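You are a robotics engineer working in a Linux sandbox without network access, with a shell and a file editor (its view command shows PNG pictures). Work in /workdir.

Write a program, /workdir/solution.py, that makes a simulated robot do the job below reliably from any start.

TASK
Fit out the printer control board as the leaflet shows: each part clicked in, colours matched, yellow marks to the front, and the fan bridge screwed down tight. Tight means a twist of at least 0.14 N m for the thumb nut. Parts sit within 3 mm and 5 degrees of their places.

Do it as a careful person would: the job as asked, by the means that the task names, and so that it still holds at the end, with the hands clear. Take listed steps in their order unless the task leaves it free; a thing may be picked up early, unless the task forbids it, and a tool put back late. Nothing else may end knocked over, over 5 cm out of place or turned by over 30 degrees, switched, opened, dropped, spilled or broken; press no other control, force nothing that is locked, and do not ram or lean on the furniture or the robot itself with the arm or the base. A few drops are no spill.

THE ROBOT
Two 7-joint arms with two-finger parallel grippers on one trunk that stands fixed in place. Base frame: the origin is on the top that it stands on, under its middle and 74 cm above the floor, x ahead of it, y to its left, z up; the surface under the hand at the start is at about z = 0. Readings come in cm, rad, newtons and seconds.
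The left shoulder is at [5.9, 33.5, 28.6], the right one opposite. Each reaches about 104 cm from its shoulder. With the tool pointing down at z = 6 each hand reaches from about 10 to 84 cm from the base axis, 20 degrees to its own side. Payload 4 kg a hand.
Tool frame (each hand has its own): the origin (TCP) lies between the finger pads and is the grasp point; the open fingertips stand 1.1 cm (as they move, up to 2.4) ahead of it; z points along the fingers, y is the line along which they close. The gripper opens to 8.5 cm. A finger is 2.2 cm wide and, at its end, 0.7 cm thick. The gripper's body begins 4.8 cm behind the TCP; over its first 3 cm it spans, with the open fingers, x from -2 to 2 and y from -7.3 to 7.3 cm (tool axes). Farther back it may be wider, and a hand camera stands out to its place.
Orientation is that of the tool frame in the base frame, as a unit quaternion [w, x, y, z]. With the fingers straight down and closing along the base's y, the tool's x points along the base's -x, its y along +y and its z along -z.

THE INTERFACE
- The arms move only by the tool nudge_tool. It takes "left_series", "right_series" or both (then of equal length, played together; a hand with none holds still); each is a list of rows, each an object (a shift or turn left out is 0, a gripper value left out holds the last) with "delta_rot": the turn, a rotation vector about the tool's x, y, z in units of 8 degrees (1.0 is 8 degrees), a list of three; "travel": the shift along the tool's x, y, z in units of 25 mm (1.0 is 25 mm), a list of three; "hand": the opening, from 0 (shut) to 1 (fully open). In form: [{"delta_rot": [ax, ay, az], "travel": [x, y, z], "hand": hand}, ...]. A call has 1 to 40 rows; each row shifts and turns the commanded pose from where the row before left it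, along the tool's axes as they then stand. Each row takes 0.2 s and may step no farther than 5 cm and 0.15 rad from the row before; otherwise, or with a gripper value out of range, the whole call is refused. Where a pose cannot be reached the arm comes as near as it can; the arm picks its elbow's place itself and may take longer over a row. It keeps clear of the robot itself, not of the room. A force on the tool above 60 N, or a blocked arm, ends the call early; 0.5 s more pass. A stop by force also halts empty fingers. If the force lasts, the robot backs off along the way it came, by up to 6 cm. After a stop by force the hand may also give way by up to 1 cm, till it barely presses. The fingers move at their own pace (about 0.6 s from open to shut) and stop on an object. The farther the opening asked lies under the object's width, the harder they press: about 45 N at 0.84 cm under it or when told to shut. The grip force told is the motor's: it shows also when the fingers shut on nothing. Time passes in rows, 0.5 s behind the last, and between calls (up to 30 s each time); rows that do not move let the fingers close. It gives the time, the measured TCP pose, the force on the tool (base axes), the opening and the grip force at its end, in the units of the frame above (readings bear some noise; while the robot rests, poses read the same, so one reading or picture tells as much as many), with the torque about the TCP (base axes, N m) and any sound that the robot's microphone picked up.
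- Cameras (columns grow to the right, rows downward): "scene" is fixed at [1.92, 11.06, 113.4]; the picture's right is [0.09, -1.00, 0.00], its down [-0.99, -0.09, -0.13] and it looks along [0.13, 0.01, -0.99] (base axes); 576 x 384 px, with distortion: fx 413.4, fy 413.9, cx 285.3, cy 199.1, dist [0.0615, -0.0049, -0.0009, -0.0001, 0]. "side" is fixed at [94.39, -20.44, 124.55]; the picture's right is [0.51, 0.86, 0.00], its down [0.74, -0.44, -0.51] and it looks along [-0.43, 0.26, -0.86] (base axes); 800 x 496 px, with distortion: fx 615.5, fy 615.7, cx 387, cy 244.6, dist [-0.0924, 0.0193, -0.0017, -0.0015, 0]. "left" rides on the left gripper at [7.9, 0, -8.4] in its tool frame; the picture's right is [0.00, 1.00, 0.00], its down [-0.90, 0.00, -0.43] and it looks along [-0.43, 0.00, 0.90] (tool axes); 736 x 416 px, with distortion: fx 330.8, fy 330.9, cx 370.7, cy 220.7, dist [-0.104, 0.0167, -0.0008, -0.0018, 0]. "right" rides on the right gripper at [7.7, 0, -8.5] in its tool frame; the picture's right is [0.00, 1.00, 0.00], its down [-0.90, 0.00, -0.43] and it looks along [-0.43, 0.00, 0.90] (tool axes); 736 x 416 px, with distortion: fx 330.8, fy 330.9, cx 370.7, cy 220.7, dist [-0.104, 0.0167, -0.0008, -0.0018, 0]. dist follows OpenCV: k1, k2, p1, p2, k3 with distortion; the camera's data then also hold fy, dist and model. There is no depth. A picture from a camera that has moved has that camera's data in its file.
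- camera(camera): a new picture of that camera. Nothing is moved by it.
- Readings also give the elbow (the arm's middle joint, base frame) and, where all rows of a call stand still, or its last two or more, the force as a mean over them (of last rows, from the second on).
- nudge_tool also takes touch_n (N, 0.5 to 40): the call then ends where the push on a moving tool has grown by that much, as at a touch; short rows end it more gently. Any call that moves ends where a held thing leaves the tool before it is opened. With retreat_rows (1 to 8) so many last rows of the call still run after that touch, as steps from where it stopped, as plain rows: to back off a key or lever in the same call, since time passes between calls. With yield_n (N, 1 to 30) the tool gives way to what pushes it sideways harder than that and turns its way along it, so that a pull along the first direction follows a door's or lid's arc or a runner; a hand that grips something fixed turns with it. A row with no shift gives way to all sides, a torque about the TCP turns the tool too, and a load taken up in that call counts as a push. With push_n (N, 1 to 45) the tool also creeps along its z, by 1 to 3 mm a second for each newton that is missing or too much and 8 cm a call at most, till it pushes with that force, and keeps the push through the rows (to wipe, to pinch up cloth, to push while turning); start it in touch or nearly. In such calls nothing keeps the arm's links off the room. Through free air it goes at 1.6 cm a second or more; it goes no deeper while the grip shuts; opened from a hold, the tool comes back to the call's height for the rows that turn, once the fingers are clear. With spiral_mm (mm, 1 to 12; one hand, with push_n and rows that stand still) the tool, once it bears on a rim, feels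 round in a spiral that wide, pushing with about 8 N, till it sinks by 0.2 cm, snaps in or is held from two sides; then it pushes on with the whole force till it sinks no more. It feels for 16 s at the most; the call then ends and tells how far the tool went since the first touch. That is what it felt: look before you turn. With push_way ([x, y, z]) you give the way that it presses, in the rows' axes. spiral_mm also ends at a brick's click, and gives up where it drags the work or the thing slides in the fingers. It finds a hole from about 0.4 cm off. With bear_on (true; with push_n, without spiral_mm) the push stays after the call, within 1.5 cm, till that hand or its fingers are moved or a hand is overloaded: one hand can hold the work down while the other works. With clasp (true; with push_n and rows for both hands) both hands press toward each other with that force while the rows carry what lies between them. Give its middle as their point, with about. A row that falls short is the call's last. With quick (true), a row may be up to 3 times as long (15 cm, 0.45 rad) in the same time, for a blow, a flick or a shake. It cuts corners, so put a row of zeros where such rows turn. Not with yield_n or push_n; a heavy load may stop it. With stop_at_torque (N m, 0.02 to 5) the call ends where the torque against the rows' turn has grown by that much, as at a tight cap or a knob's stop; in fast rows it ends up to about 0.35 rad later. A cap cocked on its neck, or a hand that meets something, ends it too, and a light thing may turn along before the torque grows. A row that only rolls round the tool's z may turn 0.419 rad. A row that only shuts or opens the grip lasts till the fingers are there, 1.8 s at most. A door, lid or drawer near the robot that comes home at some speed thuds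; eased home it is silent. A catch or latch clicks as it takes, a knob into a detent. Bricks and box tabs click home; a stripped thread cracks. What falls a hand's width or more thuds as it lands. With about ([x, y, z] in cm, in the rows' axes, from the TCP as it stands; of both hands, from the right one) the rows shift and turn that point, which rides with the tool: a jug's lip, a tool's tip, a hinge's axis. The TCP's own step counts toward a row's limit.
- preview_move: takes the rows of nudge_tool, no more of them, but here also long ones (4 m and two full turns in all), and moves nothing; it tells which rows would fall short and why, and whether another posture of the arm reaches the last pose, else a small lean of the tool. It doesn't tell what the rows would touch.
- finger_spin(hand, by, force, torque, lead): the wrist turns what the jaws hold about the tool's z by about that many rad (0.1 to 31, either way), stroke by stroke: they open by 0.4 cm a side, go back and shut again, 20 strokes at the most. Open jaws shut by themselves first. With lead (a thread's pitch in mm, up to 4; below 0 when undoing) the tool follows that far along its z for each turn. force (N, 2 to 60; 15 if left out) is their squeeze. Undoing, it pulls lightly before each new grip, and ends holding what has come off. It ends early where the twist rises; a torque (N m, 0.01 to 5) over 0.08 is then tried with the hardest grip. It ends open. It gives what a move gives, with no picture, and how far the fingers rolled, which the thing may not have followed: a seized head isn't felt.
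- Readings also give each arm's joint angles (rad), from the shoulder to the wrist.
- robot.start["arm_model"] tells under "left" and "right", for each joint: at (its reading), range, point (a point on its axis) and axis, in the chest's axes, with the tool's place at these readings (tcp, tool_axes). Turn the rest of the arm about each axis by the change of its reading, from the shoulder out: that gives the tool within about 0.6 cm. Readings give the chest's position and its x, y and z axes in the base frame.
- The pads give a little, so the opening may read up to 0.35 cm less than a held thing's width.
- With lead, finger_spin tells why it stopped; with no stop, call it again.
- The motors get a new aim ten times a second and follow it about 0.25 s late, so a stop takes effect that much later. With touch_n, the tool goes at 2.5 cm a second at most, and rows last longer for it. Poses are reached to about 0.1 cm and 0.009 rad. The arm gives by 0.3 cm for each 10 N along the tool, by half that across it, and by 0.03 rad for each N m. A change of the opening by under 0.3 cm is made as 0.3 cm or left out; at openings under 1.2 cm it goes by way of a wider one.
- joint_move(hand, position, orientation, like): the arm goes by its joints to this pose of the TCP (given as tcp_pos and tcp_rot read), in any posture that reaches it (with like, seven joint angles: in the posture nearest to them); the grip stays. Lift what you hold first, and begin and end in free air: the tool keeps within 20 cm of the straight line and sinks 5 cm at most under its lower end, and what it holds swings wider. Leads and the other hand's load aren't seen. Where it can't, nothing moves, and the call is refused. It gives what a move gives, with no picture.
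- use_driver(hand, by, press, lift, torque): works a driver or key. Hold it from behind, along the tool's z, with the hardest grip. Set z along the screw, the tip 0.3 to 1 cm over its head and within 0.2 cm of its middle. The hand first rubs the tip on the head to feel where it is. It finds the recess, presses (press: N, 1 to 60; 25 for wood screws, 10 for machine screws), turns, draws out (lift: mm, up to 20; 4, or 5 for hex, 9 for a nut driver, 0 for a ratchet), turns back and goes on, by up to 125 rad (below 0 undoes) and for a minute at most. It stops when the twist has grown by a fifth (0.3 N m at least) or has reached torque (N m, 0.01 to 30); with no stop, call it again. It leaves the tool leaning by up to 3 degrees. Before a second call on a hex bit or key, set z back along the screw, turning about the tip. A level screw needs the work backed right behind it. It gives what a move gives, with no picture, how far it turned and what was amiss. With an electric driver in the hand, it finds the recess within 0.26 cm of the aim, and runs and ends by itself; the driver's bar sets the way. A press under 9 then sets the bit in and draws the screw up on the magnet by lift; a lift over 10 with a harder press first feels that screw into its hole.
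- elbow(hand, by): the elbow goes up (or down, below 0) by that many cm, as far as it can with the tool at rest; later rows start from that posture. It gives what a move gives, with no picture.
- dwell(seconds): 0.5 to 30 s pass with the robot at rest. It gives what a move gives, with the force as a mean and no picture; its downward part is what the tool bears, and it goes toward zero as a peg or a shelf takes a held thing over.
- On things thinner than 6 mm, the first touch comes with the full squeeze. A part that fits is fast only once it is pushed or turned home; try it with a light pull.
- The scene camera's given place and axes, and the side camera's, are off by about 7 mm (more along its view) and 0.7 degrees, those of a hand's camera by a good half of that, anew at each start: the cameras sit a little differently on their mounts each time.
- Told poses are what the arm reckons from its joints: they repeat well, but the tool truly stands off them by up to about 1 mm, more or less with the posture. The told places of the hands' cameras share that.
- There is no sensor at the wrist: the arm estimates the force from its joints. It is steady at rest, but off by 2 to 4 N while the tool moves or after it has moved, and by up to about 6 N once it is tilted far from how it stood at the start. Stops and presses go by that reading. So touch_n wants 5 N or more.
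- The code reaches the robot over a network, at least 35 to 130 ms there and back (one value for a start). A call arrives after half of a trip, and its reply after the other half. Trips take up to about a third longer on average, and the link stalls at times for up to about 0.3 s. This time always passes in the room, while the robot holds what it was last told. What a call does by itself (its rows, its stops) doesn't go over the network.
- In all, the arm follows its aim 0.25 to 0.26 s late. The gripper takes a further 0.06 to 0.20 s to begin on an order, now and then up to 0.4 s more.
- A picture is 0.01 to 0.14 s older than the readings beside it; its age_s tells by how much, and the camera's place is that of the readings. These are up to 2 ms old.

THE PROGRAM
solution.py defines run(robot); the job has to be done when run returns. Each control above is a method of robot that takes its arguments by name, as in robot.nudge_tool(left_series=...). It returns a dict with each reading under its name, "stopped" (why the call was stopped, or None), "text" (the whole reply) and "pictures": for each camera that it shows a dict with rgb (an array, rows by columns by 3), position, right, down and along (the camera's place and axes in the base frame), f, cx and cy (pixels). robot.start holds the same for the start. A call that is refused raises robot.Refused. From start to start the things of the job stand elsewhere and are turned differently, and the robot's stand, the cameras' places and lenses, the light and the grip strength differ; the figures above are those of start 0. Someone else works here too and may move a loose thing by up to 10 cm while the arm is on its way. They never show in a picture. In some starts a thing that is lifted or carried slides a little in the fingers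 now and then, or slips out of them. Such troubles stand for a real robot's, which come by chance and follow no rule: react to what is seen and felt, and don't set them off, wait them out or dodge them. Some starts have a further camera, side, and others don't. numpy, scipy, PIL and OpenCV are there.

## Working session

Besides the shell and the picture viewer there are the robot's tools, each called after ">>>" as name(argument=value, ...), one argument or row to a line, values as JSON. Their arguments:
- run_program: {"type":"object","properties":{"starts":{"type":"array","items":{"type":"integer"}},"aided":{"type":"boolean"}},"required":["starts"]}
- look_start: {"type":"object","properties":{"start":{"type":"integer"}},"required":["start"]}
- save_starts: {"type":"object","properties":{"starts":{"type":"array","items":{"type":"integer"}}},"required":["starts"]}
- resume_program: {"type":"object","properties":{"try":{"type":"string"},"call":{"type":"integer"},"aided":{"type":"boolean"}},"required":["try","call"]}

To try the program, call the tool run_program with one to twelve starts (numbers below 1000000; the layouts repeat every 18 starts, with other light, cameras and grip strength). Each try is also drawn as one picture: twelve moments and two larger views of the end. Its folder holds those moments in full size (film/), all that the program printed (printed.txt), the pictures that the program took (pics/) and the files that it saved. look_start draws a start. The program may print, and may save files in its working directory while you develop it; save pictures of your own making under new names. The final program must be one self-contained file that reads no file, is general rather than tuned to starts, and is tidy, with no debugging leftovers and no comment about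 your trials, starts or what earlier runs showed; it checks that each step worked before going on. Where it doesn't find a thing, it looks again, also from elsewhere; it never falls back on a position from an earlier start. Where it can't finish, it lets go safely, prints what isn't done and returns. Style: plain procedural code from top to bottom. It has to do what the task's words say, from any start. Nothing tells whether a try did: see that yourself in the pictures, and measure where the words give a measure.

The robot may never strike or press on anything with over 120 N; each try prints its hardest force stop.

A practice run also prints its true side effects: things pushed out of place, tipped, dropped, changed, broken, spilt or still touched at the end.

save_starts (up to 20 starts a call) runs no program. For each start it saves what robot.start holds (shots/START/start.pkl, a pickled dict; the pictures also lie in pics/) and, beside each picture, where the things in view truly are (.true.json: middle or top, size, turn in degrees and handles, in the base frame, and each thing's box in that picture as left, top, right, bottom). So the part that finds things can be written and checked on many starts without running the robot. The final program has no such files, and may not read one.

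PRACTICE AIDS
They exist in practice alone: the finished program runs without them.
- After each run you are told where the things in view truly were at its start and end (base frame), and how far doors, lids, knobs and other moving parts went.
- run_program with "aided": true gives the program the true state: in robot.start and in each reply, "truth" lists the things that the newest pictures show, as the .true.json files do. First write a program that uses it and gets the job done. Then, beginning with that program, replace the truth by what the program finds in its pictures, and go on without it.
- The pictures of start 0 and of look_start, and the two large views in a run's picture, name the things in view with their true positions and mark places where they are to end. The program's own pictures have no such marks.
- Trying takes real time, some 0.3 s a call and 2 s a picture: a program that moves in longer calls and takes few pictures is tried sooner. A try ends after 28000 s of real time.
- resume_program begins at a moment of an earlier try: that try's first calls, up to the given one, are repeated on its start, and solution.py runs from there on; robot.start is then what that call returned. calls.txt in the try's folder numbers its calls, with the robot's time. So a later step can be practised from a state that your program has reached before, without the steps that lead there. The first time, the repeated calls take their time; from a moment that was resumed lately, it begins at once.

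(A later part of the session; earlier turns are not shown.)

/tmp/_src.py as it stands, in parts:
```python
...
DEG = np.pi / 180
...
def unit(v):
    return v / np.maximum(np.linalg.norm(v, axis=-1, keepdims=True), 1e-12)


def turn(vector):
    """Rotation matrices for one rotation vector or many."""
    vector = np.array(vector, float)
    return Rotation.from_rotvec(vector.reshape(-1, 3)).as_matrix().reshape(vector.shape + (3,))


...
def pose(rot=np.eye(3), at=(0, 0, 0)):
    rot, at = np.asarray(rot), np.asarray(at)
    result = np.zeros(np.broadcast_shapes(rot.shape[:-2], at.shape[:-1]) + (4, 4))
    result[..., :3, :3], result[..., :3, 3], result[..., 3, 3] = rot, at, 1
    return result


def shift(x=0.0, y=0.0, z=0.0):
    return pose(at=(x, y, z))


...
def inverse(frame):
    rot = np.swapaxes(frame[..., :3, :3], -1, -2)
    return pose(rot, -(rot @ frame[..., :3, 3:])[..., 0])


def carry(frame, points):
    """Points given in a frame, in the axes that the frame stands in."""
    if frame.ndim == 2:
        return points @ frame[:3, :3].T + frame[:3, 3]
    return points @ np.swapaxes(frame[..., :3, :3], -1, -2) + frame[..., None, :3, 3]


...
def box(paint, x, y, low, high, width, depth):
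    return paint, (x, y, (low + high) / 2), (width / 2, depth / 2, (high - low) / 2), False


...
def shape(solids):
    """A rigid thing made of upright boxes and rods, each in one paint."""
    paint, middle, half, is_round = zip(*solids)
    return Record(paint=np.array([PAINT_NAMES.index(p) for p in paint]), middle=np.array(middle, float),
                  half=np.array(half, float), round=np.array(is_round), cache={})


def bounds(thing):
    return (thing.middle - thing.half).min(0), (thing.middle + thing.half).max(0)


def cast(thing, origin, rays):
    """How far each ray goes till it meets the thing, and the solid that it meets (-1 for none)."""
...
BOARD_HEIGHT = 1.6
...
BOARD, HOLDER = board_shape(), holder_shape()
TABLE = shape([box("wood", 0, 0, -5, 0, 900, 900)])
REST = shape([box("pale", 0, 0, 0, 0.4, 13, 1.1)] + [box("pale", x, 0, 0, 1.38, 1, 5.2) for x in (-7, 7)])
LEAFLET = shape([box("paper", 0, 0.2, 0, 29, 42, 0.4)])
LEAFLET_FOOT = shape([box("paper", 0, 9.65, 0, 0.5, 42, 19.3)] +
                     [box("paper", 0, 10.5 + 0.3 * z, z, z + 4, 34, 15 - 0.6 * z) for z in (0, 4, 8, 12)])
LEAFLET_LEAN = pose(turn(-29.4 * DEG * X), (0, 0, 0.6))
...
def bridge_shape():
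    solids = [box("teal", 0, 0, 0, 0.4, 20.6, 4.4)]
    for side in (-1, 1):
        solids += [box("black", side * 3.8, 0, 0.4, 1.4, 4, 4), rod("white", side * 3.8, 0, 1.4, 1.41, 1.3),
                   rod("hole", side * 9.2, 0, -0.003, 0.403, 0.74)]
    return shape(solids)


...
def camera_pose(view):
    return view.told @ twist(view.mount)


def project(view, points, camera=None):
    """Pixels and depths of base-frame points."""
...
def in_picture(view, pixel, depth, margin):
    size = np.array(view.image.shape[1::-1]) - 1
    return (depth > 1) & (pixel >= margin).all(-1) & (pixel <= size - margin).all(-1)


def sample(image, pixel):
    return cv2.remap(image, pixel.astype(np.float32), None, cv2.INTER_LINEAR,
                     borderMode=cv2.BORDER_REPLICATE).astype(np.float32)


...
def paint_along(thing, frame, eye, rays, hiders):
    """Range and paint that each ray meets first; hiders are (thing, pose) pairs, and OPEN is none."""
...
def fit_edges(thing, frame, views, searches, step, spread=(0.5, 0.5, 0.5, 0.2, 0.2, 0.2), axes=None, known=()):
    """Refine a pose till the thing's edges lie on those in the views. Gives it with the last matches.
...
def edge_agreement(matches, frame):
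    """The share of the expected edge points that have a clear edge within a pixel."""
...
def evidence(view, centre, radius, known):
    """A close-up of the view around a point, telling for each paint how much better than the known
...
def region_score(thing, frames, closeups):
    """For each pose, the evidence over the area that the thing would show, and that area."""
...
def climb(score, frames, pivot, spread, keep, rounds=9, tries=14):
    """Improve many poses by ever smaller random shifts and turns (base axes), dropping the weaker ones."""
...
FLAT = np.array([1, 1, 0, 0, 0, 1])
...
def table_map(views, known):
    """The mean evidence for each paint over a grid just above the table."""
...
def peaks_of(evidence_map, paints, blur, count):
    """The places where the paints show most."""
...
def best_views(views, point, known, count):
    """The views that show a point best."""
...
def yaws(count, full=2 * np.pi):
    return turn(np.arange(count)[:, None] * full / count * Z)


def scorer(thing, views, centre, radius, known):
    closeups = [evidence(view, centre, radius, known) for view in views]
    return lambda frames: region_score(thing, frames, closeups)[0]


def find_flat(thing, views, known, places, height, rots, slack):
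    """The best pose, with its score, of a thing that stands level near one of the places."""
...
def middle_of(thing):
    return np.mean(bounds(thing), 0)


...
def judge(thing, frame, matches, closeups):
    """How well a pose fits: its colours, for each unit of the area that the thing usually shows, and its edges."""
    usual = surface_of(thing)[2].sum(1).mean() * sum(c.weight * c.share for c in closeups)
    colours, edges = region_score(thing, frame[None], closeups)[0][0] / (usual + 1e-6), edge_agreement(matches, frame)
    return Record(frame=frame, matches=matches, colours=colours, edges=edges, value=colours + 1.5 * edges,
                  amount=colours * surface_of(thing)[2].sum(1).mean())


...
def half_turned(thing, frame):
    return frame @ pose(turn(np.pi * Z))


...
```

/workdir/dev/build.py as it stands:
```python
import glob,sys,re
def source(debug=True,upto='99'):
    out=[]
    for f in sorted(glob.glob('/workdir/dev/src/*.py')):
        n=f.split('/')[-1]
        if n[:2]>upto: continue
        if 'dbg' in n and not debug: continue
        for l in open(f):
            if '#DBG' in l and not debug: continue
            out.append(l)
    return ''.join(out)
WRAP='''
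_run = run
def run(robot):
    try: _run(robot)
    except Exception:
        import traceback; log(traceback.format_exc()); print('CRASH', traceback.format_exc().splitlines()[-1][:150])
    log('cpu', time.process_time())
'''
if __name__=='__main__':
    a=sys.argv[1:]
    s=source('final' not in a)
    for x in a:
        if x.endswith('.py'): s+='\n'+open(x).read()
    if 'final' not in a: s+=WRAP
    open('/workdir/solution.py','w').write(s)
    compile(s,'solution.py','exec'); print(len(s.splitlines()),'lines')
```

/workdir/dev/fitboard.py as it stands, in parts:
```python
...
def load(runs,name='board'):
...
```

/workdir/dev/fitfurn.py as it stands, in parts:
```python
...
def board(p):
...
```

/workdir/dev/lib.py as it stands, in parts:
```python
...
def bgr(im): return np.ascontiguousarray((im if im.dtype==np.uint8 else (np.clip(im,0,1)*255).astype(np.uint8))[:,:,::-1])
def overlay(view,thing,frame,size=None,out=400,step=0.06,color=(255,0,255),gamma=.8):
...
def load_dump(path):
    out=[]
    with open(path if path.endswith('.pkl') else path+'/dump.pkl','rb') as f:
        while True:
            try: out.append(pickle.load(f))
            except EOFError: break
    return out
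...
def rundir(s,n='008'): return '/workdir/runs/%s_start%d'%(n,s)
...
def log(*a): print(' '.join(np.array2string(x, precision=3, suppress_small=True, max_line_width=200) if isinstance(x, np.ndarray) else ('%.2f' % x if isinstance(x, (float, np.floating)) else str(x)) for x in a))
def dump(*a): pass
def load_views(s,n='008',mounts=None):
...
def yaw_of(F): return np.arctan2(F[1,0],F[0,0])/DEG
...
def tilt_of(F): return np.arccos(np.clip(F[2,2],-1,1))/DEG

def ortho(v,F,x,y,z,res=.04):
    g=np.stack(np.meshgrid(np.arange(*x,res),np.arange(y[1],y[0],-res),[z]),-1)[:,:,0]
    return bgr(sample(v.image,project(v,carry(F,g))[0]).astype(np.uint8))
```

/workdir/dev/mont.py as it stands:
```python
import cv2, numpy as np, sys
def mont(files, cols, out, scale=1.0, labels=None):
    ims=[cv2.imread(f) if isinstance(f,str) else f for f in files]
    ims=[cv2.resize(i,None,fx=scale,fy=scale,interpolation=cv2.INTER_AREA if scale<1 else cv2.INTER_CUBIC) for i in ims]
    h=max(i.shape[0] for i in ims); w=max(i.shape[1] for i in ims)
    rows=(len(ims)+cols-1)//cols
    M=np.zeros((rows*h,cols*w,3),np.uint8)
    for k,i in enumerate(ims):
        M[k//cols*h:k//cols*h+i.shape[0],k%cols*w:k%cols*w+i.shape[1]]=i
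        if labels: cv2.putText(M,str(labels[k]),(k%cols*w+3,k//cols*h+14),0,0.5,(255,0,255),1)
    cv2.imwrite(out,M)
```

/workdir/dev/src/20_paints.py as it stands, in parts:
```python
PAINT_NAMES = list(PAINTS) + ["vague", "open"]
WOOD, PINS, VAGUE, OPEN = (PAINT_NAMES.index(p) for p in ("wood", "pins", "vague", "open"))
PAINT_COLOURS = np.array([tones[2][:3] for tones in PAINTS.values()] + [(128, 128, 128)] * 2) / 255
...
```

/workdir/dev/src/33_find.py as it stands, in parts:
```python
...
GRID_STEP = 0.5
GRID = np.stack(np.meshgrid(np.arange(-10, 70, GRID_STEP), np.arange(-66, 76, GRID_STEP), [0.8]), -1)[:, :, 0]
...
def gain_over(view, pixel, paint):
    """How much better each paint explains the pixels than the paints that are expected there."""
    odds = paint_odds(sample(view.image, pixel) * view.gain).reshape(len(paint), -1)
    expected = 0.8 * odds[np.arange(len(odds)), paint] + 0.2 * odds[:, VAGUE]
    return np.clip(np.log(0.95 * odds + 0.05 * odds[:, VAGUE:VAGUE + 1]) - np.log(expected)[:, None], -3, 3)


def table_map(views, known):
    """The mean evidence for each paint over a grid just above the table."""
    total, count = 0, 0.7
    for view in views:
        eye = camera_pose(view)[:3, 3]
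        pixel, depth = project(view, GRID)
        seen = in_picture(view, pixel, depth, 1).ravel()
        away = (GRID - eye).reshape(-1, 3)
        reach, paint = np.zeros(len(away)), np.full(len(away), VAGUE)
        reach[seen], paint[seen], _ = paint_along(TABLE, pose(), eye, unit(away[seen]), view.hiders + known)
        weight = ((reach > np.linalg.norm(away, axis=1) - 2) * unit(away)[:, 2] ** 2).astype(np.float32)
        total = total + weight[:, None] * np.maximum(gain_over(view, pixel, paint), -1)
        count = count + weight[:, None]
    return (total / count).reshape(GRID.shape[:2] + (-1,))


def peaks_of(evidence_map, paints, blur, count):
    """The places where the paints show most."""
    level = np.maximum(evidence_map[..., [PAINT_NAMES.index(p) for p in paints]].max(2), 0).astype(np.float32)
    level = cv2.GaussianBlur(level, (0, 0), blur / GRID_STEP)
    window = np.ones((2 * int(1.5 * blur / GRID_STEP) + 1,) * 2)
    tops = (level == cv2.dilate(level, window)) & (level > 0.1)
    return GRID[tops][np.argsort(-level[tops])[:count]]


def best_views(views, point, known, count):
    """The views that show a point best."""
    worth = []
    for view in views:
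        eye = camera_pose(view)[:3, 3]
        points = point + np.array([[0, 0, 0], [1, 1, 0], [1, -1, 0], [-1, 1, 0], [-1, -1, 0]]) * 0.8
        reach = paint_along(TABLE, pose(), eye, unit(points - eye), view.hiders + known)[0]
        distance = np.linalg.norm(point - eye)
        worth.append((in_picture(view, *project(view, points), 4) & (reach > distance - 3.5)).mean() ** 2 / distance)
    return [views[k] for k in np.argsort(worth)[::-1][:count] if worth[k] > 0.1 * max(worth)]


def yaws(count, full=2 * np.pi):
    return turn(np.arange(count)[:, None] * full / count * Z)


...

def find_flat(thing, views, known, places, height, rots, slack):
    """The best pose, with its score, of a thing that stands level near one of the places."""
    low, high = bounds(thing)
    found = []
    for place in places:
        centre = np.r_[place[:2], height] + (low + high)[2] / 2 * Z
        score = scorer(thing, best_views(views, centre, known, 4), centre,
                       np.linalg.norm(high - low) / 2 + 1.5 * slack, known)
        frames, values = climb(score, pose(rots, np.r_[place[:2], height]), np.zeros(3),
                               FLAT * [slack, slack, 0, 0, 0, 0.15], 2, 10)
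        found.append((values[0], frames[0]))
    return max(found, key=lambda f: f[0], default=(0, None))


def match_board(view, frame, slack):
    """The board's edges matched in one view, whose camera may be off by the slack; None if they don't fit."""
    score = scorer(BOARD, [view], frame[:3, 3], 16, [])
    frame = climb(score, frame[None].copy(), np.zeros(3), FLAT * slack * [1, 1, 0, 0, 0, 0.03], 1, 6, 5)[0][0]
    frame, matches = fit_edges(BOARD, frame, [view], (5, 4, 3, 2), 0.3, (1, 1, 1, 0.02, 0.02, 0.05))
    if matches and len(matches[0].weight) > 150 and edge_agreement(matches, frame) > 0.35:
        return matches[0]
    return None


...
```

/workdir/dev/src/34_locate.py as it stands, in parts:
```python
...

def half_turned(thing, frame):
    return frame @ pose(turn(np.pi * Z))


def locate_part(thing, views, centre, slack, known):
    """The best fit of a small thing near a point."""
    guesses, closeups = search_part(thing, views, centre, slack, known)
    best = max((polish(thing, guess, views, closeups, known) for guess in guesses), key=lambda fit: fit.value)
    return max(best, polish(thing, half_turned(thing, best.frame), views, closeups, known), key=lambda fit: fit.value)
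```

View /workdir/viz/a.png

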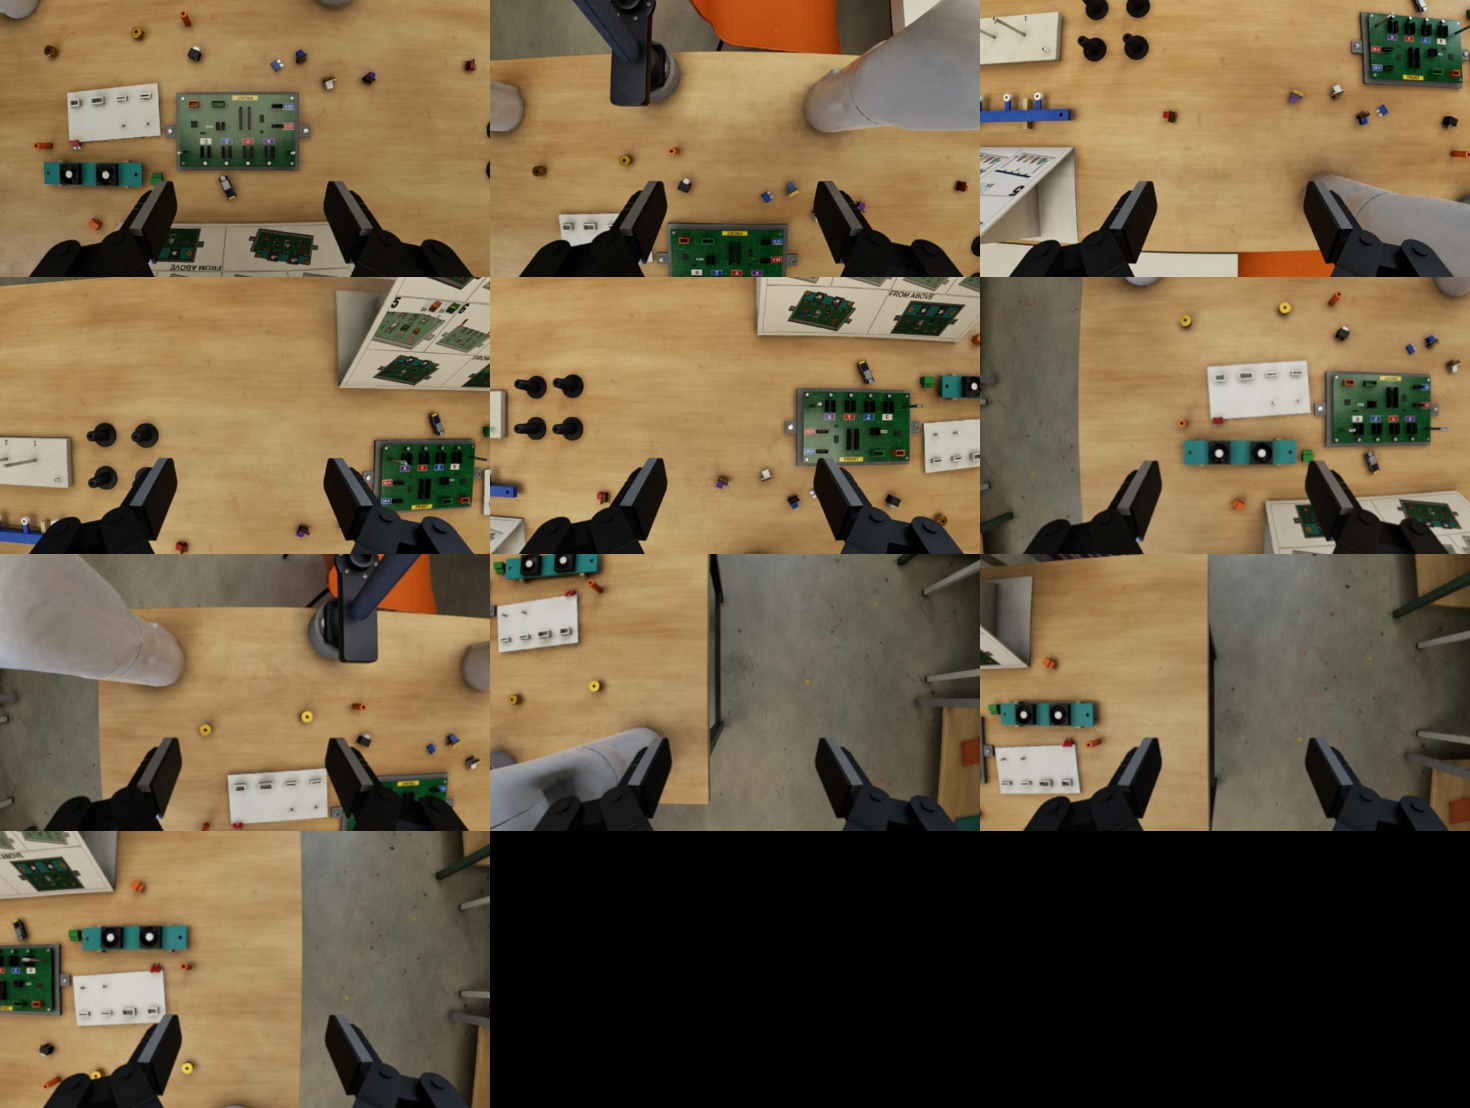

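```bash
cd /workdir/dev; cat > src/35_scene.py <<'EOF'


def refine_flat(thing, frame, views, known, lean=pose()):
    """A level thing's pose refined by its edges, and how well they agree."""
    frame, matches = fit_edges(thing, frame @ lean, views, (6, 4, 2, 2), 0.4, FLAT * [1, 1, 0, 0, 0, 0.1] + 1e-5,
                               np.eye(3), known)
    return frame @ inverse(lean), edge_agreement(matches, frame)


def find_leaflet(views, board):
    """The pose of the leaflet's foot, which stands behind the board."""
    guess = shift(z=-BOARD_HEIGHT) @ board @ shift(y=13.5)
    centre = carry(guess @ LEAFLET_LEAN, 9 * Z)
    showing = [v for v in views if in_picture(v, *project(v, carry(guess, np.outer([-21, 0, 21], X))), 0).any()]
    score = scorer(LEAFLET, showing, centre, 30, [(BOARD, board)])
    starts = np.array([guess @ shift(x, y) for x in (-6, 0, 6) for y in (-3, 1, 5)])
    frames = climb(lambda f: score(f @ LEAFLET_LEAN), starts, np.zeros(3), FLAT * [2, 2, 0, 0, 0, 0.08], 1, 10)[0]
    return max((refine_flat(LEAFLET, frames[0] @ shift(y=y), showing, [], LEAFLET_LEAN) for y in (-1, 0, 1)),
               key=lambda fit: fit[1])


def find_level(thing, paint, views, known, places, slack):
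    """The pose of a thing that stands on the table, and how well its edges agree."""
    frame = find_flat(thing, views, known, places, 0, yaws(12, np.pi), slack)[1]
    if frame is None:
        return None, 0.0
    views = best_views(views, frame[:3, 3], known, 5)
    return max((refine_flat(thing, f, views, known) for f in (frame, half_turned(thing, frame))), key=lambda f: f[1])


def locate_bridge(thing, views, places, known):
    """The best fit of the fan bridge near one of the places; it may lie askew on something."""
    frame = find_flat(thing, views, known, places, 0.7, yaws(12, np.pi), 2.5)[1]
    if frame is None:
        return None
    middle = middle_of(thing)
    views = best_views(views, carry(frame, middle), known, 5)
    closeups = [evidence(view, carry(frame, middle), 13, known) for view in views]
    starts = np.array([frame @ pose(turn(a * X), z * Z) for a in (-0.4, 0, 0.4) for z in (-0.5, 0.7)])
    frames = climb(lambda f: region_score(thing, f, closeups)[0], starts, middle, [0.5, 0.5, 0.5, 0.1, 0.1, 0.05], 3)[0]
    return max((judge(thing, *fit_edges(thing, f, views, (5, 3, 2, 2), 0.25, known=known), closeups) for f in frames),
               key=lambda fit: fit.value)
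EOF
cat > scene1.py <<'EOF'
from lib import *
CAL=pickle.load(open('cal.pkl','rb')); TR=pickle.load(open('truth.pkl','rb')); BR=bridge_shape(); OUT={}
def cmp(F,t,off=0):
    e=carry(F,np.array([0,off,0.]))[:2]-t['centre'][:2]; return '%.2f/%.1f'%(np.linalg.norm(e),(yaw_of(F)-t['yaw']+90)%180-90)
for s in map(int,sys.argv[1:]) if sys.argv[1:] else range(36,48):
    t0=time.time(); hands,V=load_views(s,mounts=CAL[s][0]); B=CAL[s][1]; known=[(BOARD,B)]; S=[v for v in V if v.tag=='survey']; T={t['name']:t for t in TR[s%18]}
    L,a=find_leaflet(S,B); line=['leaf',cmp(L,T['leaflet'],9.65),a,time.time()-t0]; known+=[(LEAFLET,L@LEAFLET_LEAN),(LEAFLET_FOOT,L)]
    M=table_map(S,known)
    H,a=find_level(HOLDER,'white',S,known,peaks_of(M,['white'],4,4),2); line+=['hold',cmp(H,T['white parts holder']),'%.0f'%(yaw_of(H)-T['white parts holder']['yaw']),a,time.time()-t0]; known.append((HOLDER,H))
    f=locate_bridge(BR,S,peaks_of(M,['teal'],4,3),known); t=T['fan bridge']; line+=['bridge',np.linalg.norm(carry(f.frame,middle_of(BR))-t['centre']),tilt_of(f.frame)-t['tilt'],f.colours,f.edges,time.time()-t0]; known.append((BR,f.frame))
    M=table_map(S,known)
    R,a=find_level(REST,'pale',S,known,peaks_of(M,['pale'],3,4),3); line+=['rest',R is not None and cmp(R,T['bridge rest']),a,time.time()-t0, np.round((inverse(f.frame)@np.r_[T['bridge rest']['centre'],1])[:2],1)]
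    log(s,*line); OUT[s]=dict(L=L,H=H,BR=f.frame,R=R)
if not sys.argv[1:]: pickle.dump(OUT,open('furn.pkl','wb'))
EOF
python3 scene1.py
```

```text
36 leaf 0.11/0.3 0.87 1.44 hold 0.09/-0.2 -0 0.73 3.01 bridge 7.40 12.62 0.76 0.23 4.50 rest 44.41/85.3 0.01 5.50 [0.3 2.4]Traceback (most recent call last):
  File "/workdir/dev/scene1.py", line 9, in <module>
    H,a=find_level(HOLDER,'white',S,known,peaks_of(M,['white'],4,4),2); line+=['hold',cmp(H,T['white parts holder']),'%.0f'%(yaw_of(H)-T['white parts holder']['yaw']),a,time.time()-t0]; known.append((HOLDER,H))
                                                                                            ~^^^^^^^^^^^^^^^^^^^^^^
KeyError: 'white parts holder'
```

```bash
cd /workdir/dev; python3 -c "
from lib import *
TR=pickle.load(open('truth.pkl','rb'))
for k in range(18): print(k,len(TR[k]),[n for n in ('white parts holder','bridge rest','leaflet','fan bridge') if n not in [t['name'] for t in TR[k]]])
for s in (36,37):
  for n,c,d in load_dump(rundir(s)):
    if n=='truth': print([(t['name'],t['centre']) for t in d if not any(k in t['name'] for k in ('driver','fuse','nut','spacer','termin'))])
hands,V=load_views(37)
S=[v for v in V if v.tag=='survey']
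mont([cv2.resize(bgr(v.image),(490,277)) for v in S[4:7]+S[9:]],2,'/workdir/viz/a.png')
"
```

```text
0 18 []
1 18 ['white parts holder']
2 18 []
3 20 []
4 18 []
5 20 []
6 20 []
7 19 []
8 19 ['leaflet']
9 20 []
10 20 []
11 20 []
12 16 ['white parts holder', 'leaflet']
13 16 ['white parts holder', 'bridge rest', 'leaflet']
14 16 ['white parts holder', 'bridge rest']
15 16 ['white parts holder', 'bridge rest']
16 16 ['white parts holder', 'bridge rest']
17 16 ['white parts holder', 'bridge rest']
[('fan bridge', [51.7, -19.7, 1.0]), ('processor module', [43.0, 34.4, 0.7]), ('black relay', [19.3, 37.4, 0.8]), ('leaflet', [58.5, 14.9, 13.3]), ('bridge rest', [44.3, -18.4, 0.7]), ('white parts holder', [32.4, -12.6, 0.9])]
[('fan bridge', [34.6, -12.0, 2.1]), ('processor module', [18.2, 39.4, 0.7]), ('black relay', [10.9, 43.8, 0.8]), ('leaflet', [51.9, 24.4, 13.3]), ('bridge rest', [34.6, -12.0, 0.7]), ('cone insert', [24.8, 74.5, 2.2])]
```

View /workdir/viz/a.png

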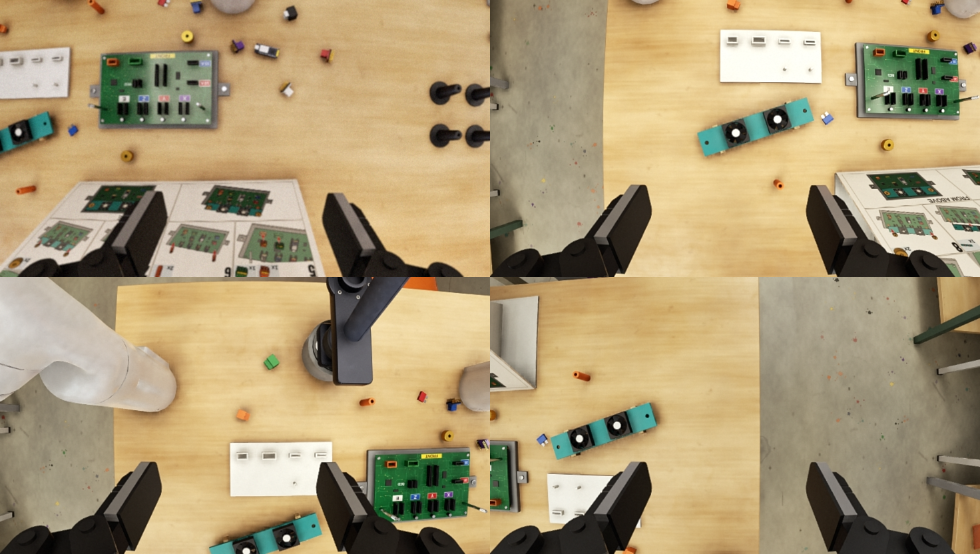

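```bash
cd /workdir/dev; python3 - <<'EOF'
s=open('scene1.py').read()
s=s.replace("def cmp(F,t,off=0):\n","def cmp(F,t,off=0):\n    if t is None: return 'n/a'\n").replace("T['leaflet']","T.get('leaflet')").replace("cmp(H,T['white parts holder']),'%.0f'%(yaw_of(H)-T['white parts holder']['yaw'])","cmp(H,T.get('white parts holder')),'%.0f'%yaw_of(H)").replace("['teal'],4,3","['teal'],7,2")
open('scene1.py','w').write(s)
EOF
python3 scene1.py
```

```text
36 leaf 0.11/0.3 0.87 1.03 hold 0.09/-0.2 -87 0.73 3.00 bridge 0.12 -0.44 2.73 0.85 4.67 rest 44.41/85.3 0.01 5.55 [ 7.3 -2.1]
37 leaf 2.44/6.7 0.13 1.59 hold n/a -90 0.63 3.75 bridge 0.05 0.32 2.85 0.80 6.01 rest 42.54/6.1 0.03 7.53 [0. 0.]
38 leaf 0.03/0.5 0.90 1.36 hold 46.49/60.5 -26 0.01 2.96 bridge 0.08 0.12 3.12 0.91 4.62 rest 53.47/19.2 0.02 5.35 [ 0.  -0.1]
39 leaf 0.11/0.2 0.86 0.90 hold 0.04/0.2 -81 0.74 2.55 bridge 0.14 -0.71 3.34 0.94 3.17 rest 47.74/-39.3 0.01 3.90 [-6. -0.]
40 leaf 0.08/0.1 0.83 1.09 hold 48.66/60.1 155 0.01 2.46 bridge 0.13 0.67 2.76 0.85 4.20 rest 52.61/7.3 0.01 4.94 [ 0.1 -0.1]
41 leaf 7.03/1.9 0.15 0.95 hold 0.03/-0.2 -91 0.83 2.77 bridge 0.10 -0.04 3.15 0.88 3.61 rest 56.40/-76.3 0.02 4.38 [-5.7  7.2]
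42 leaf 0.99/0.4 0.72 1.00 hold 0.09/-0.0 -90 0.73 2.38 bridge 0.13 0.13 3.14 0.86 3.52 rest 16.80/-87.6 0.03 4.42 [-0.5  9.9]
43 leaf 1.01/0.1 0.71 1.18 hold 0.04/0.3 -97 0.77 2.89 bridge 0.11 -0.15 2.80 0.81 4.16 rest 58.49/16.6 0.04 5.74 [9.  3.1]
44 leaf n/a 0.87 1.17 hold 0.06/0.4 -95 0.79 2.72 bridge 0.11 0.90 3.23 0.91 3.66 rest 64.94/-18.7 0.05 4.70 [4.4 7.5]
45 leaf 0.10/-0.4 0.87 1.00 hold 0.06/-0.1 -90 0.80 3.08 bridge 0.17 -0.66 2.56 0.85 4.90 rest 55.02/29.0 0.02 5.68 [5.1 3.4]
46 leaf 0.08/-0.1 0.82 1.39 hold 0.07/0.1 -90 0.72 3.23 bridge 0.07 -0.22 3.15 0.90 4.43 rest 61.26/-9.5 0.06 5.35 [5.2 6.5]
47 leaf 0.23/-0.1 0.82 1.09 hold 0.12/0.1 -89 0.84 2.77 bridge 0.18 0.10 3.52 0.87 4.28 rest 32.26/-73.8 0.01 5.01 [-0.2 -0.1]
```

```bash
cd /workdir/dev; cat > /tmp/a.py <<'EOF'
import sys; sys.path.insert(0,'/workdir/dev')
from lib import *
CAL=pickle.load(open('cal.pkl','rb')); TR=pickle.load(open('truth.pkl','rb'))
ims=[]
for s in range(36,48):
    hands,V=load_views(s,mounts=CAL[s][0]); S=[v for v in V if v.tag=='survey']; t={t['name']:t for t in TR[s%18]}['bridge rest']
    F=pose(turn(t['yaw']*DEG*Z),t['centre'][:2]+[0]); v=best_views(S,F[:3,3],[],1)[0]
    ims.append(ortho(v,F,(-12,12),(-7,7),1.0,.07))
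mont(ims,4,'/workdir/viz/a.png')
EOF
python3 /tmp/a.py
```

```text
(no output)
```

View /workdir/viz/a.png

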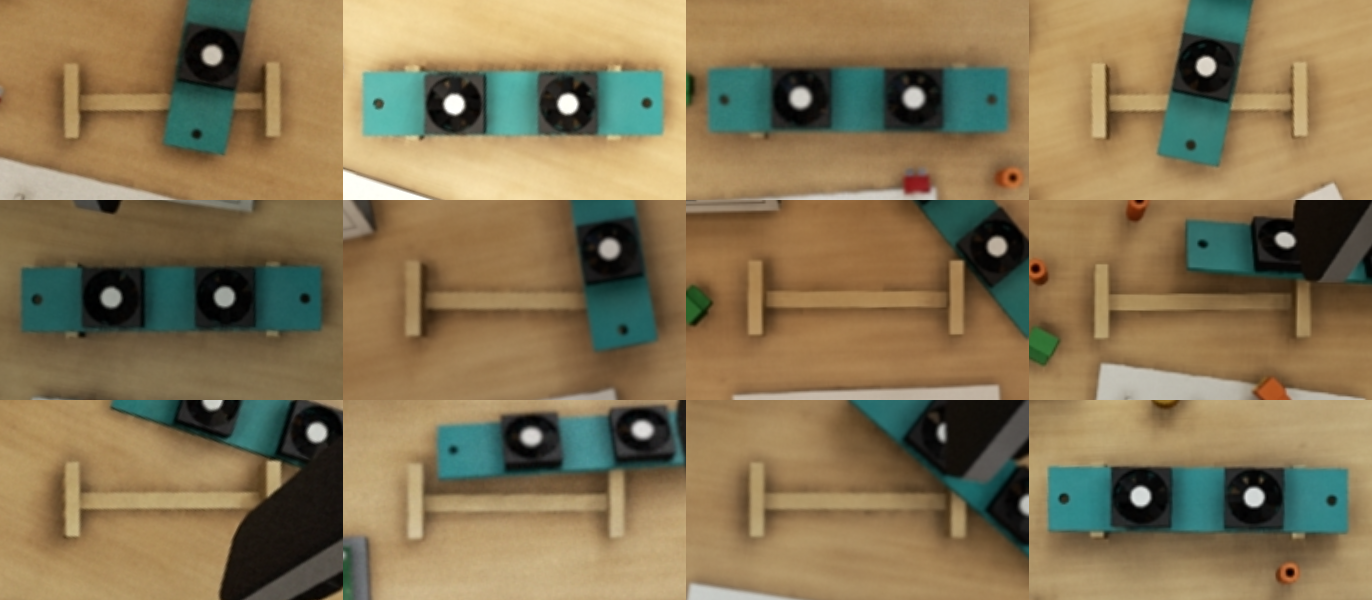

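```bash
cd /workdir/dev; cat > /tmp/a.py <<'EOF'
import sys; sys.path.insert(0,'/workdir/dev')
from lib import *
CAL=pickle.load(open('cal.pkl','rb')); TR=pickle.load(open('truth.pkl','rb')); FU=pickle.load(open('furn.pkl','rb'))
ims=[]
for s in range(36,48):
    t={t['name']:t for t in TR[s%18]}.get('leaflet')
    if t is None: continue
    F=pose(turn(t['yaw']*DEG*Z),t['centre'][:2]+[0])@shift(y=-9.65); r=inverse(CAL[s][1])@F; log(s,r[:2,3],yaw_of(r))
    if s in (37,41,42):
        hands,V=load_views(s,mounts=CAL[s][0]); S=[v for v in V if v.tag=='survey']
        ims+=[overlay(S[k],LEAFLET,FU[s]['L']@LEAFLET_LEAN,out=330,step=.2) for k in (0,3,4,5)]
mont(ims,4,'/workdir/viz/a.png')
EOF
python3 /tmp/a.py
```

```text
36 [-0.671 13.503] 1.03
37 [-5.086 16.989] 2.07
38 [ 2.072 17.391] -0.04
39 [-1.607 16.482] -4.03
40 [ 8.84  16.358] 1.89
41 [ 1.533 15.099] 0.98
42 [ 1.249 14.102] -0.95
43 [-8.861 13.189] -2.03
45 [-2.945 18.467] 2.02
46 [ 2.461 16.141] 2.98
47 [-0.13  15.824] 3.00
```

View /workdir/viz/a.png

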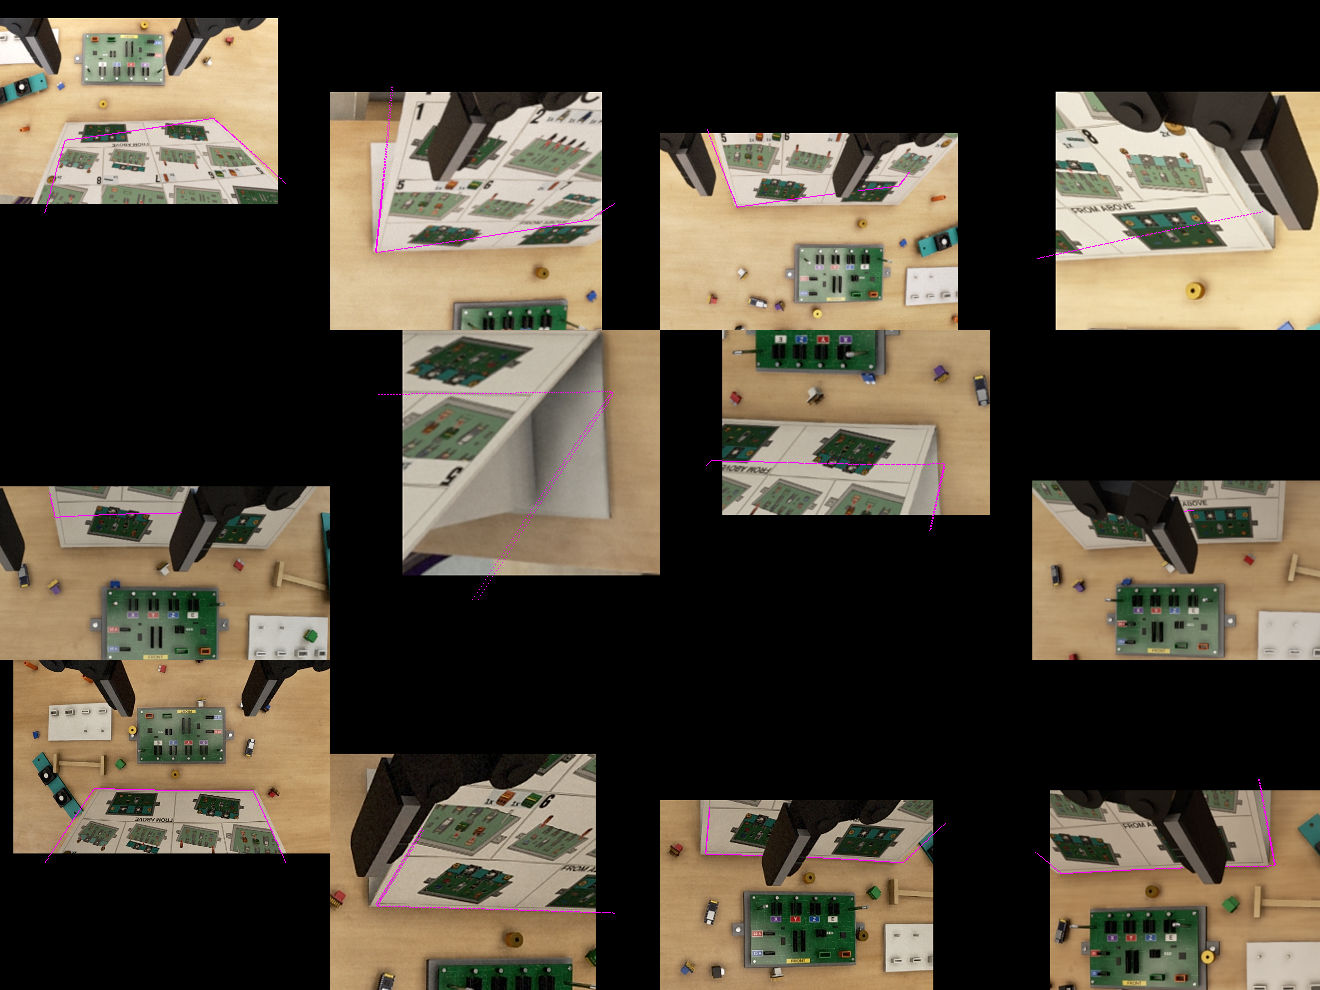

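```bash
cd /workdir/dev; python3 - <<'EOF'
s=open('src/33_find.py').read()
a=s.index('def table_map'); b=s.index('def peaks_of')
s=s[:a]+'''def table_map(views, known):
    """The mean evidence for each paint over a grid just above the table.

    Pale wood hardly differs from the table in colour, so its evidence is that of a light ridge."""
    total, count = 0, 0.7
    for view in views:
        eye = camera_pose(view)[:3, 3]
        pixel, depth = project(view, GRID)
        seen = in_picture(view, pixel, depth, 1).ravel()
        away = (GRID - eye).reshape(-1, 3)
        reach, paint = np.zeros(len(away)), np.full(len(away), VAGUE)
        reach[seen], paint[seen], _ = paint_along(TABLE, pose(), eye, unit(away[seen]), view.hiders + known)
        weight = ((reach > np.linalg.norm(away, axis=1) - 2) * unit(away)[:, 2] ** 2).astype(np.float32)
        gain = np.maximum(gain_over(view, pixel, paint), -1)
        light = np.log(sample(view.image, pixel).sum(2) + 20)
        wooden = cv2.erode(((gain[:, VAGUE] < 0.5) & (paint == WOOD)).reshape(light.shape) * 1.0, np.ones((5, 5)))
        gain[:, PALE] = (wooden * np.clip(20 * (light - cv2.GaussianBlur(light, (0, 0), 1.6)), -2, 2)).ravel()
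        total, count = total + weight[:, None] * gain, count + weight[:, None]
    return (total / count).reshape(GRID.shape[:2] + (-1,))


def table_extent(evidence_map):
    """The cells of the grid that lie within the table's edges."""
    wood = cv2.erode((evidence_map[..., VAGUE] < -0.3).astype(np.uint8), np.ones((3, 3)))
    outline = max(cv2.findContours(wood, cv2.RETR_EXTERNAL, cv2.CHAIN_APPROX_SIMPLE)[0], key=cv2.contourArea)
    return cv2.fillConvexPoly(np.zeros_like(wood), cv2.convexHull(outline), 1).astype(bool)


def tops_of(level, apart, count):
    """The cells of the highest local maxima of a map."""
    window = np.ones((2 * int(apart / GRID_STEP) + 1,) * 2)
    rows, columns = np.nonzero((level == cv2.dilate(level, window)) & (level > 0.1))
    return sorted(zip(rows, columns), key=lambda cell: -level[cell])[:count]


def stamp(level, thing, paint, angles, count):
    """The level poses in which the thing's paint, seen from above, best matches a map."""
    size = int(np.linalg.norm(np.abs(bounds(thing)).max(0)[:2]) / GRID_STEP) + 4
    line = np.arange(-size, size + 1) * GRID_STEP
    above = np.stack(np.meshgrid(line, line, [50.0]), -1).reshape(-1, 3)
    scores = []
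    for angle in angles:
        solid = cast(thing, above @ turn(angle * Z), np.tile(-Z, (len(above), 1)))[1].reshape(len(line), -1)
        around = cv2.dilate((solid >= 0) * 1.0, np.ones((5, 5))) * (solid < 0)
        kernel = (solid >= 0) * (thing.paint[solid] == PAINT_NAMES.index(paint)) - 0.7 * around
        scores.append(cv2.filter2D(level.astype(np.float32), -1, kernel, borderType=cv2.BORDER_CONSTANT))
    scores = np.array(scores)
    return [pose(turn(angles[scores[:, row, column].argmax()] * Z), GRID[row, column] * [1, 1, 0])
            for row, column in tops_of(scores.max(0), 6, count)]


def layer(evidence_map, *paints):
    return evidence_map[..., [PAINT_NAMES.index(p) for p in paints]].max(2).astype(np.float32)


'''+s[s.index('def best_views'):]
a=s.index('def find_flat'); b=s.index('def match_board')
s=s[:a]+s[b:]
open('src/33_find.py','w').write(s)
s=open('src/20_paints.py').read()
s=s.replace('WOOD, PINS, VAGUE, OPEN = (PAINT_NAMES.index(p) for p in ("wood", "pins", "vague", "open"))','WOOD, PALE, PINS, VAGUE, OPEN = (PAINT_NAMES.index(p) for p in ("wood", "pale", "pins", "vague", "open"))')
open('src/20_paints.py','w').write(s)
EOF
cat > src/35_scene.py <<'EOF'


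HALF_TURN = np.arange(0, 180, 4) * DEG


def best_level_fit(thing, frames, views, known, lean=pose()):
    """Refine guesses for a thing that stands level by its edges. Gives the best and how well its edges agree."""
    fits = [(None, 0.0)]
    for frame in frames:
        showing = best_views(views, frame[:3, 3], known, 6)
        frame, matches = fit_edges(thing, frame @ lean, showing, (7, 4, 2, 2), 0.4,
                                   FLAT * [1, 1, 0, 0, 0, 0.1] + 1e-5, np.eye(3), known)
        fits.append((frame @ inverse(lean), edge_agreement(matches, frame)))
    return max(fits, key=lambda fit: fit[1])


def find_board(views, evidence_map):
    frames = [shift(z=BOARD_HEIGHT) @ frame for frame in stamp(layer(evidence_map, "board"), BOARD, "board", HALF_TURN, 3)]
    return best_level_fit(BOARD, frames + [half_turned(f) for f in frames], views, [])


def find_leaflet(views, evidence_map, board):
    """The pose of the leaflet's foot, which stands behind the board and faces it."""
    front = shape([box("vague", 0, 4, 0, 0.5, 42, 8), box("open", 0, 14, 0, 0.5, 48, 12)])
    behind = np.abs(carry(inverse(board), GRID) - 25 * Y).max(2) < 40
    angles = np.arctan2(board[1, 0], board[0, 0]) + np.arange(-12, 13, 1.5) * DEG
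    frames = stamp(np.clip(layer(evidence_map, "vague"), -1, 1) * behind, front, "vague", angles, 2)
    return best_level_fit(LEAFLET, [f @ shift(x) for f in frames for x in (-0.8, 0, 0.8)], views, [], LEAFLET_LEAN)


def locate_bridge(thing, views, evidence_map, known):
    """The best fit of the fan bridge, which may lie askew on something, or None."""
    middle, fits = middle_of(thing), []
    for frame in stamp(layer(evidence_map, "teal"), thing, "teal", HALF_TURN, 1):
        views = best_views(views, carry(frame, middle), known, 5)
        closeups = [evidence(view, carry(frame, middle), 13, known) for view in views]
        starts = np.array([frame @ pose(turn(a * X), z * Z) for a in (-0.4, 0, 0.4) for z in (0.2, 1.4)])
        frames = climb(lambda f: region_score(thing, f, closeups)[0], starts, middle, [0.5] * 3 + [0.1, 0.1, 0.05], 3)[0]
        fits += [judge(thing, *fit_edges(thing, f, views, (5, 3, 2, 2), 0.25, known=known), closeups) for f in frames]
    return max(fits, key=lambda fit: fit.value, default=None)
EOF
sed -i 's/def half_turned(thing, frame)/def half_turned(frame)/; s/half_turned(thing, best.frame)/half_turned(best.frame)/' src/34_locate.py
cat > scene1.py <<'EOF'
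from lib import *
CAL=pickle.load(open('cal.pkl','rb')); TR=pickle.load(open('truth.pkl','rb')); BR=bridge_shape(); OUT={}; ims=[]
def cmp(F,t,off=0):
    if t is None: return 'n/a'
    e=carry(F,np.array([0,off,0.]))[:2]-t['centre'][:2]; return '%.2f/%.1f'%(np.linalg.norm(e),(yaw_of(F)-t['yaw']+90)%180-90)
for s in map(int,sys.argv[1:]) if sys.argv[1:] else range(36,48):
    t0=time.time(); hands,V=load_views(s); S=[v for v in V if v.tag=='survey']; M=table_map(S,[]); on=table_extent(M); B,a=find_board(S,M*on[...,None]); e=inverse(CAL[s][1])@B; line=['board',np.linalg.norm(e[:3,3]),yaw_of(e),a,time.time()-t0]
    hands,V=load_views(s,mounts=CAL[s][0]); B=CAL[s][1]; known=[(BOARD,B)]; S=[v for v in V if v.tag=='survey']; T={t['name']:t for t in TR[s%18]}
    M=table_map(S,known)*on[...,None]
    L,a=find_leaflet(S,M,B); line+=['leaf',cmp(L,T.get('leaflet'),9.65),a]; known+=[(LEAFLET,L@LEAFLET_LEAN),(LEAFLET_FOOT,L)]
    M=table_map(S,known)*on[...,None]
    fr=stamp(layer(M,'white'),HOLDER,'white',HALF_TURN,3)
    H,a=best_level_fit(HOLDER,fr+[half_turned(f) for f in fr],S,known); line+=['hold',cmp(H,T.get('white parts holder')),'%.0f'%yaw_of(H),a]; known.append((HOLDER,H))
    f=locate_bridge(BR,S,M,known); t=T['fan bridge']; line+=['bridge',np.linalg.norm(carry(f.frame,middle_of(BR))-t['centre']),tilt_of(f.frame)-t['tilt'],f.colours,f.edges]; known.append((BR,f.frame))
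    R,a=best_level_fit(REST,stamp(layer(M,'pale'),REST,'pale',HALF_TURN,3)+[pose(turn(yaw_of(f.frame)*DEG*Z),f.frame[:3,3]*[1,1,0])],S,known); line+=['rest',R is not None and cmp(R,T['bridge rest']),a,time.time()-t0]
    log(s,*line); OUT[s]=dict(L=L,H=H,BR=f.frame,R=R,on=on)
    ims.append(np.stack([np.clip(128+60*layer(M,'pale'),0,255),np.clip(80+60*layer(M,'vague'),0,255),on*90],-1).astype(np.uint8)[::-1,::-1].transpose(1,0,2).copy())
mont(ims,4,'/workdir/viz/a.png',1.25)
if not sys.argv[1:]: pickle.dump(OUT,open('furn.pkl','wb'))
EOF
python3 scene1.py
```

```text
36 board 0.17 -0.12 0.20 7.17 leaf 0.11/0.3 0.88 hold 0.04/-0.3 -87 0.69 bridge 0.12 -0.44 2.81 0.85 rest 0.07/0.4 0.58 15.50
37 board 0.38 -0.21 0.34 5.74 leaf 0.01/-0.3 0.79 hold n/a -90 0.63 bridge 0.03 0.42 2.94 0.80 rest 0.17/-0.2 0.22 12.38
38 board 0.17 0.46 0.34 6.06 leaf 0.04/0.6 0.94 hold 0.10/-0.0 -86 0.74 bridge 0.08 0.13 3.17 0.91 rest 0.04/-0.2 0.30 15.23
39 board 0.39 0.35 0.44 4.94 leaf 0.15/0.2 0.88 hold 0.04/0.2 -81 0.76 bridge 0.14 -0.71 3.34 0.91 rest 0.01/0.4 0.57 10.94
40 board 0.56 0.14 0.27 9.36 leaf 0.08/0.2 0.88 hold 0.15/0.4 -85 0.60 bridge 0.13 0.67 2.76 0.85 rest 0.10/0.4 0.30 19.14
41 board 0.66 -0.24 0.39 6.63 leaf 0.18/-0.1 0.90 hold 0.03/-0.2 -91 0.83 bridge 0.10 -0.04 3.16 0.88 rest 0.09/-0.2 0.71 14.39
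42 board 31.75 0.12 0.29 7.50 leaf 0.08/0.3 0.85 hold 0.08/-0.0 -90 0.66 bridge 0.13 0.13 3.17 0.86 rest 0.13/0.2 0.65 16.52
43 board 0.21 -0.21 0.56 6.73 leaf 0.10/0.0 0.83 hold 0.04/0.3 -97 0.77 bridge 0.12 -0.14 2.76 0.81 rest 0.07/0.3 0.73 12.98
44 board 0.84 0.08 0.28 4.95 leaf n/a 0.94 hold 0.06/0.4 -95 0.79 bridge 0.11 0.91 3.16 0.91 rest 0.11/0.2 0.64 10.96
45 board 0.72 2.16 0.25 6.30 leaf 0.08/-0.3 0.92 hold 0.06/-0.1 -90 0.80 bridge 0.17 -0.65 2.54 0.85 rest 0.08/0.2 0.67 13.81
46 board 0.96 -0.42 0.41 6.35 leaf 0.07/-0.1 0.86 hold 0.06/0.0 -90 0.76 bridge 0.07 -0.22 3.11 0.90 rest 1.77/-0.1 0.49 13.14
47 board 0.83 0.15 0.39 4.73 leaf 0.25/-0.1 0.87 hold 0.12/0.1 -89 0.84 bridge 0.18 0.06 3.49 0.87 rest 0.20/-1.1 0.26 11.17
```

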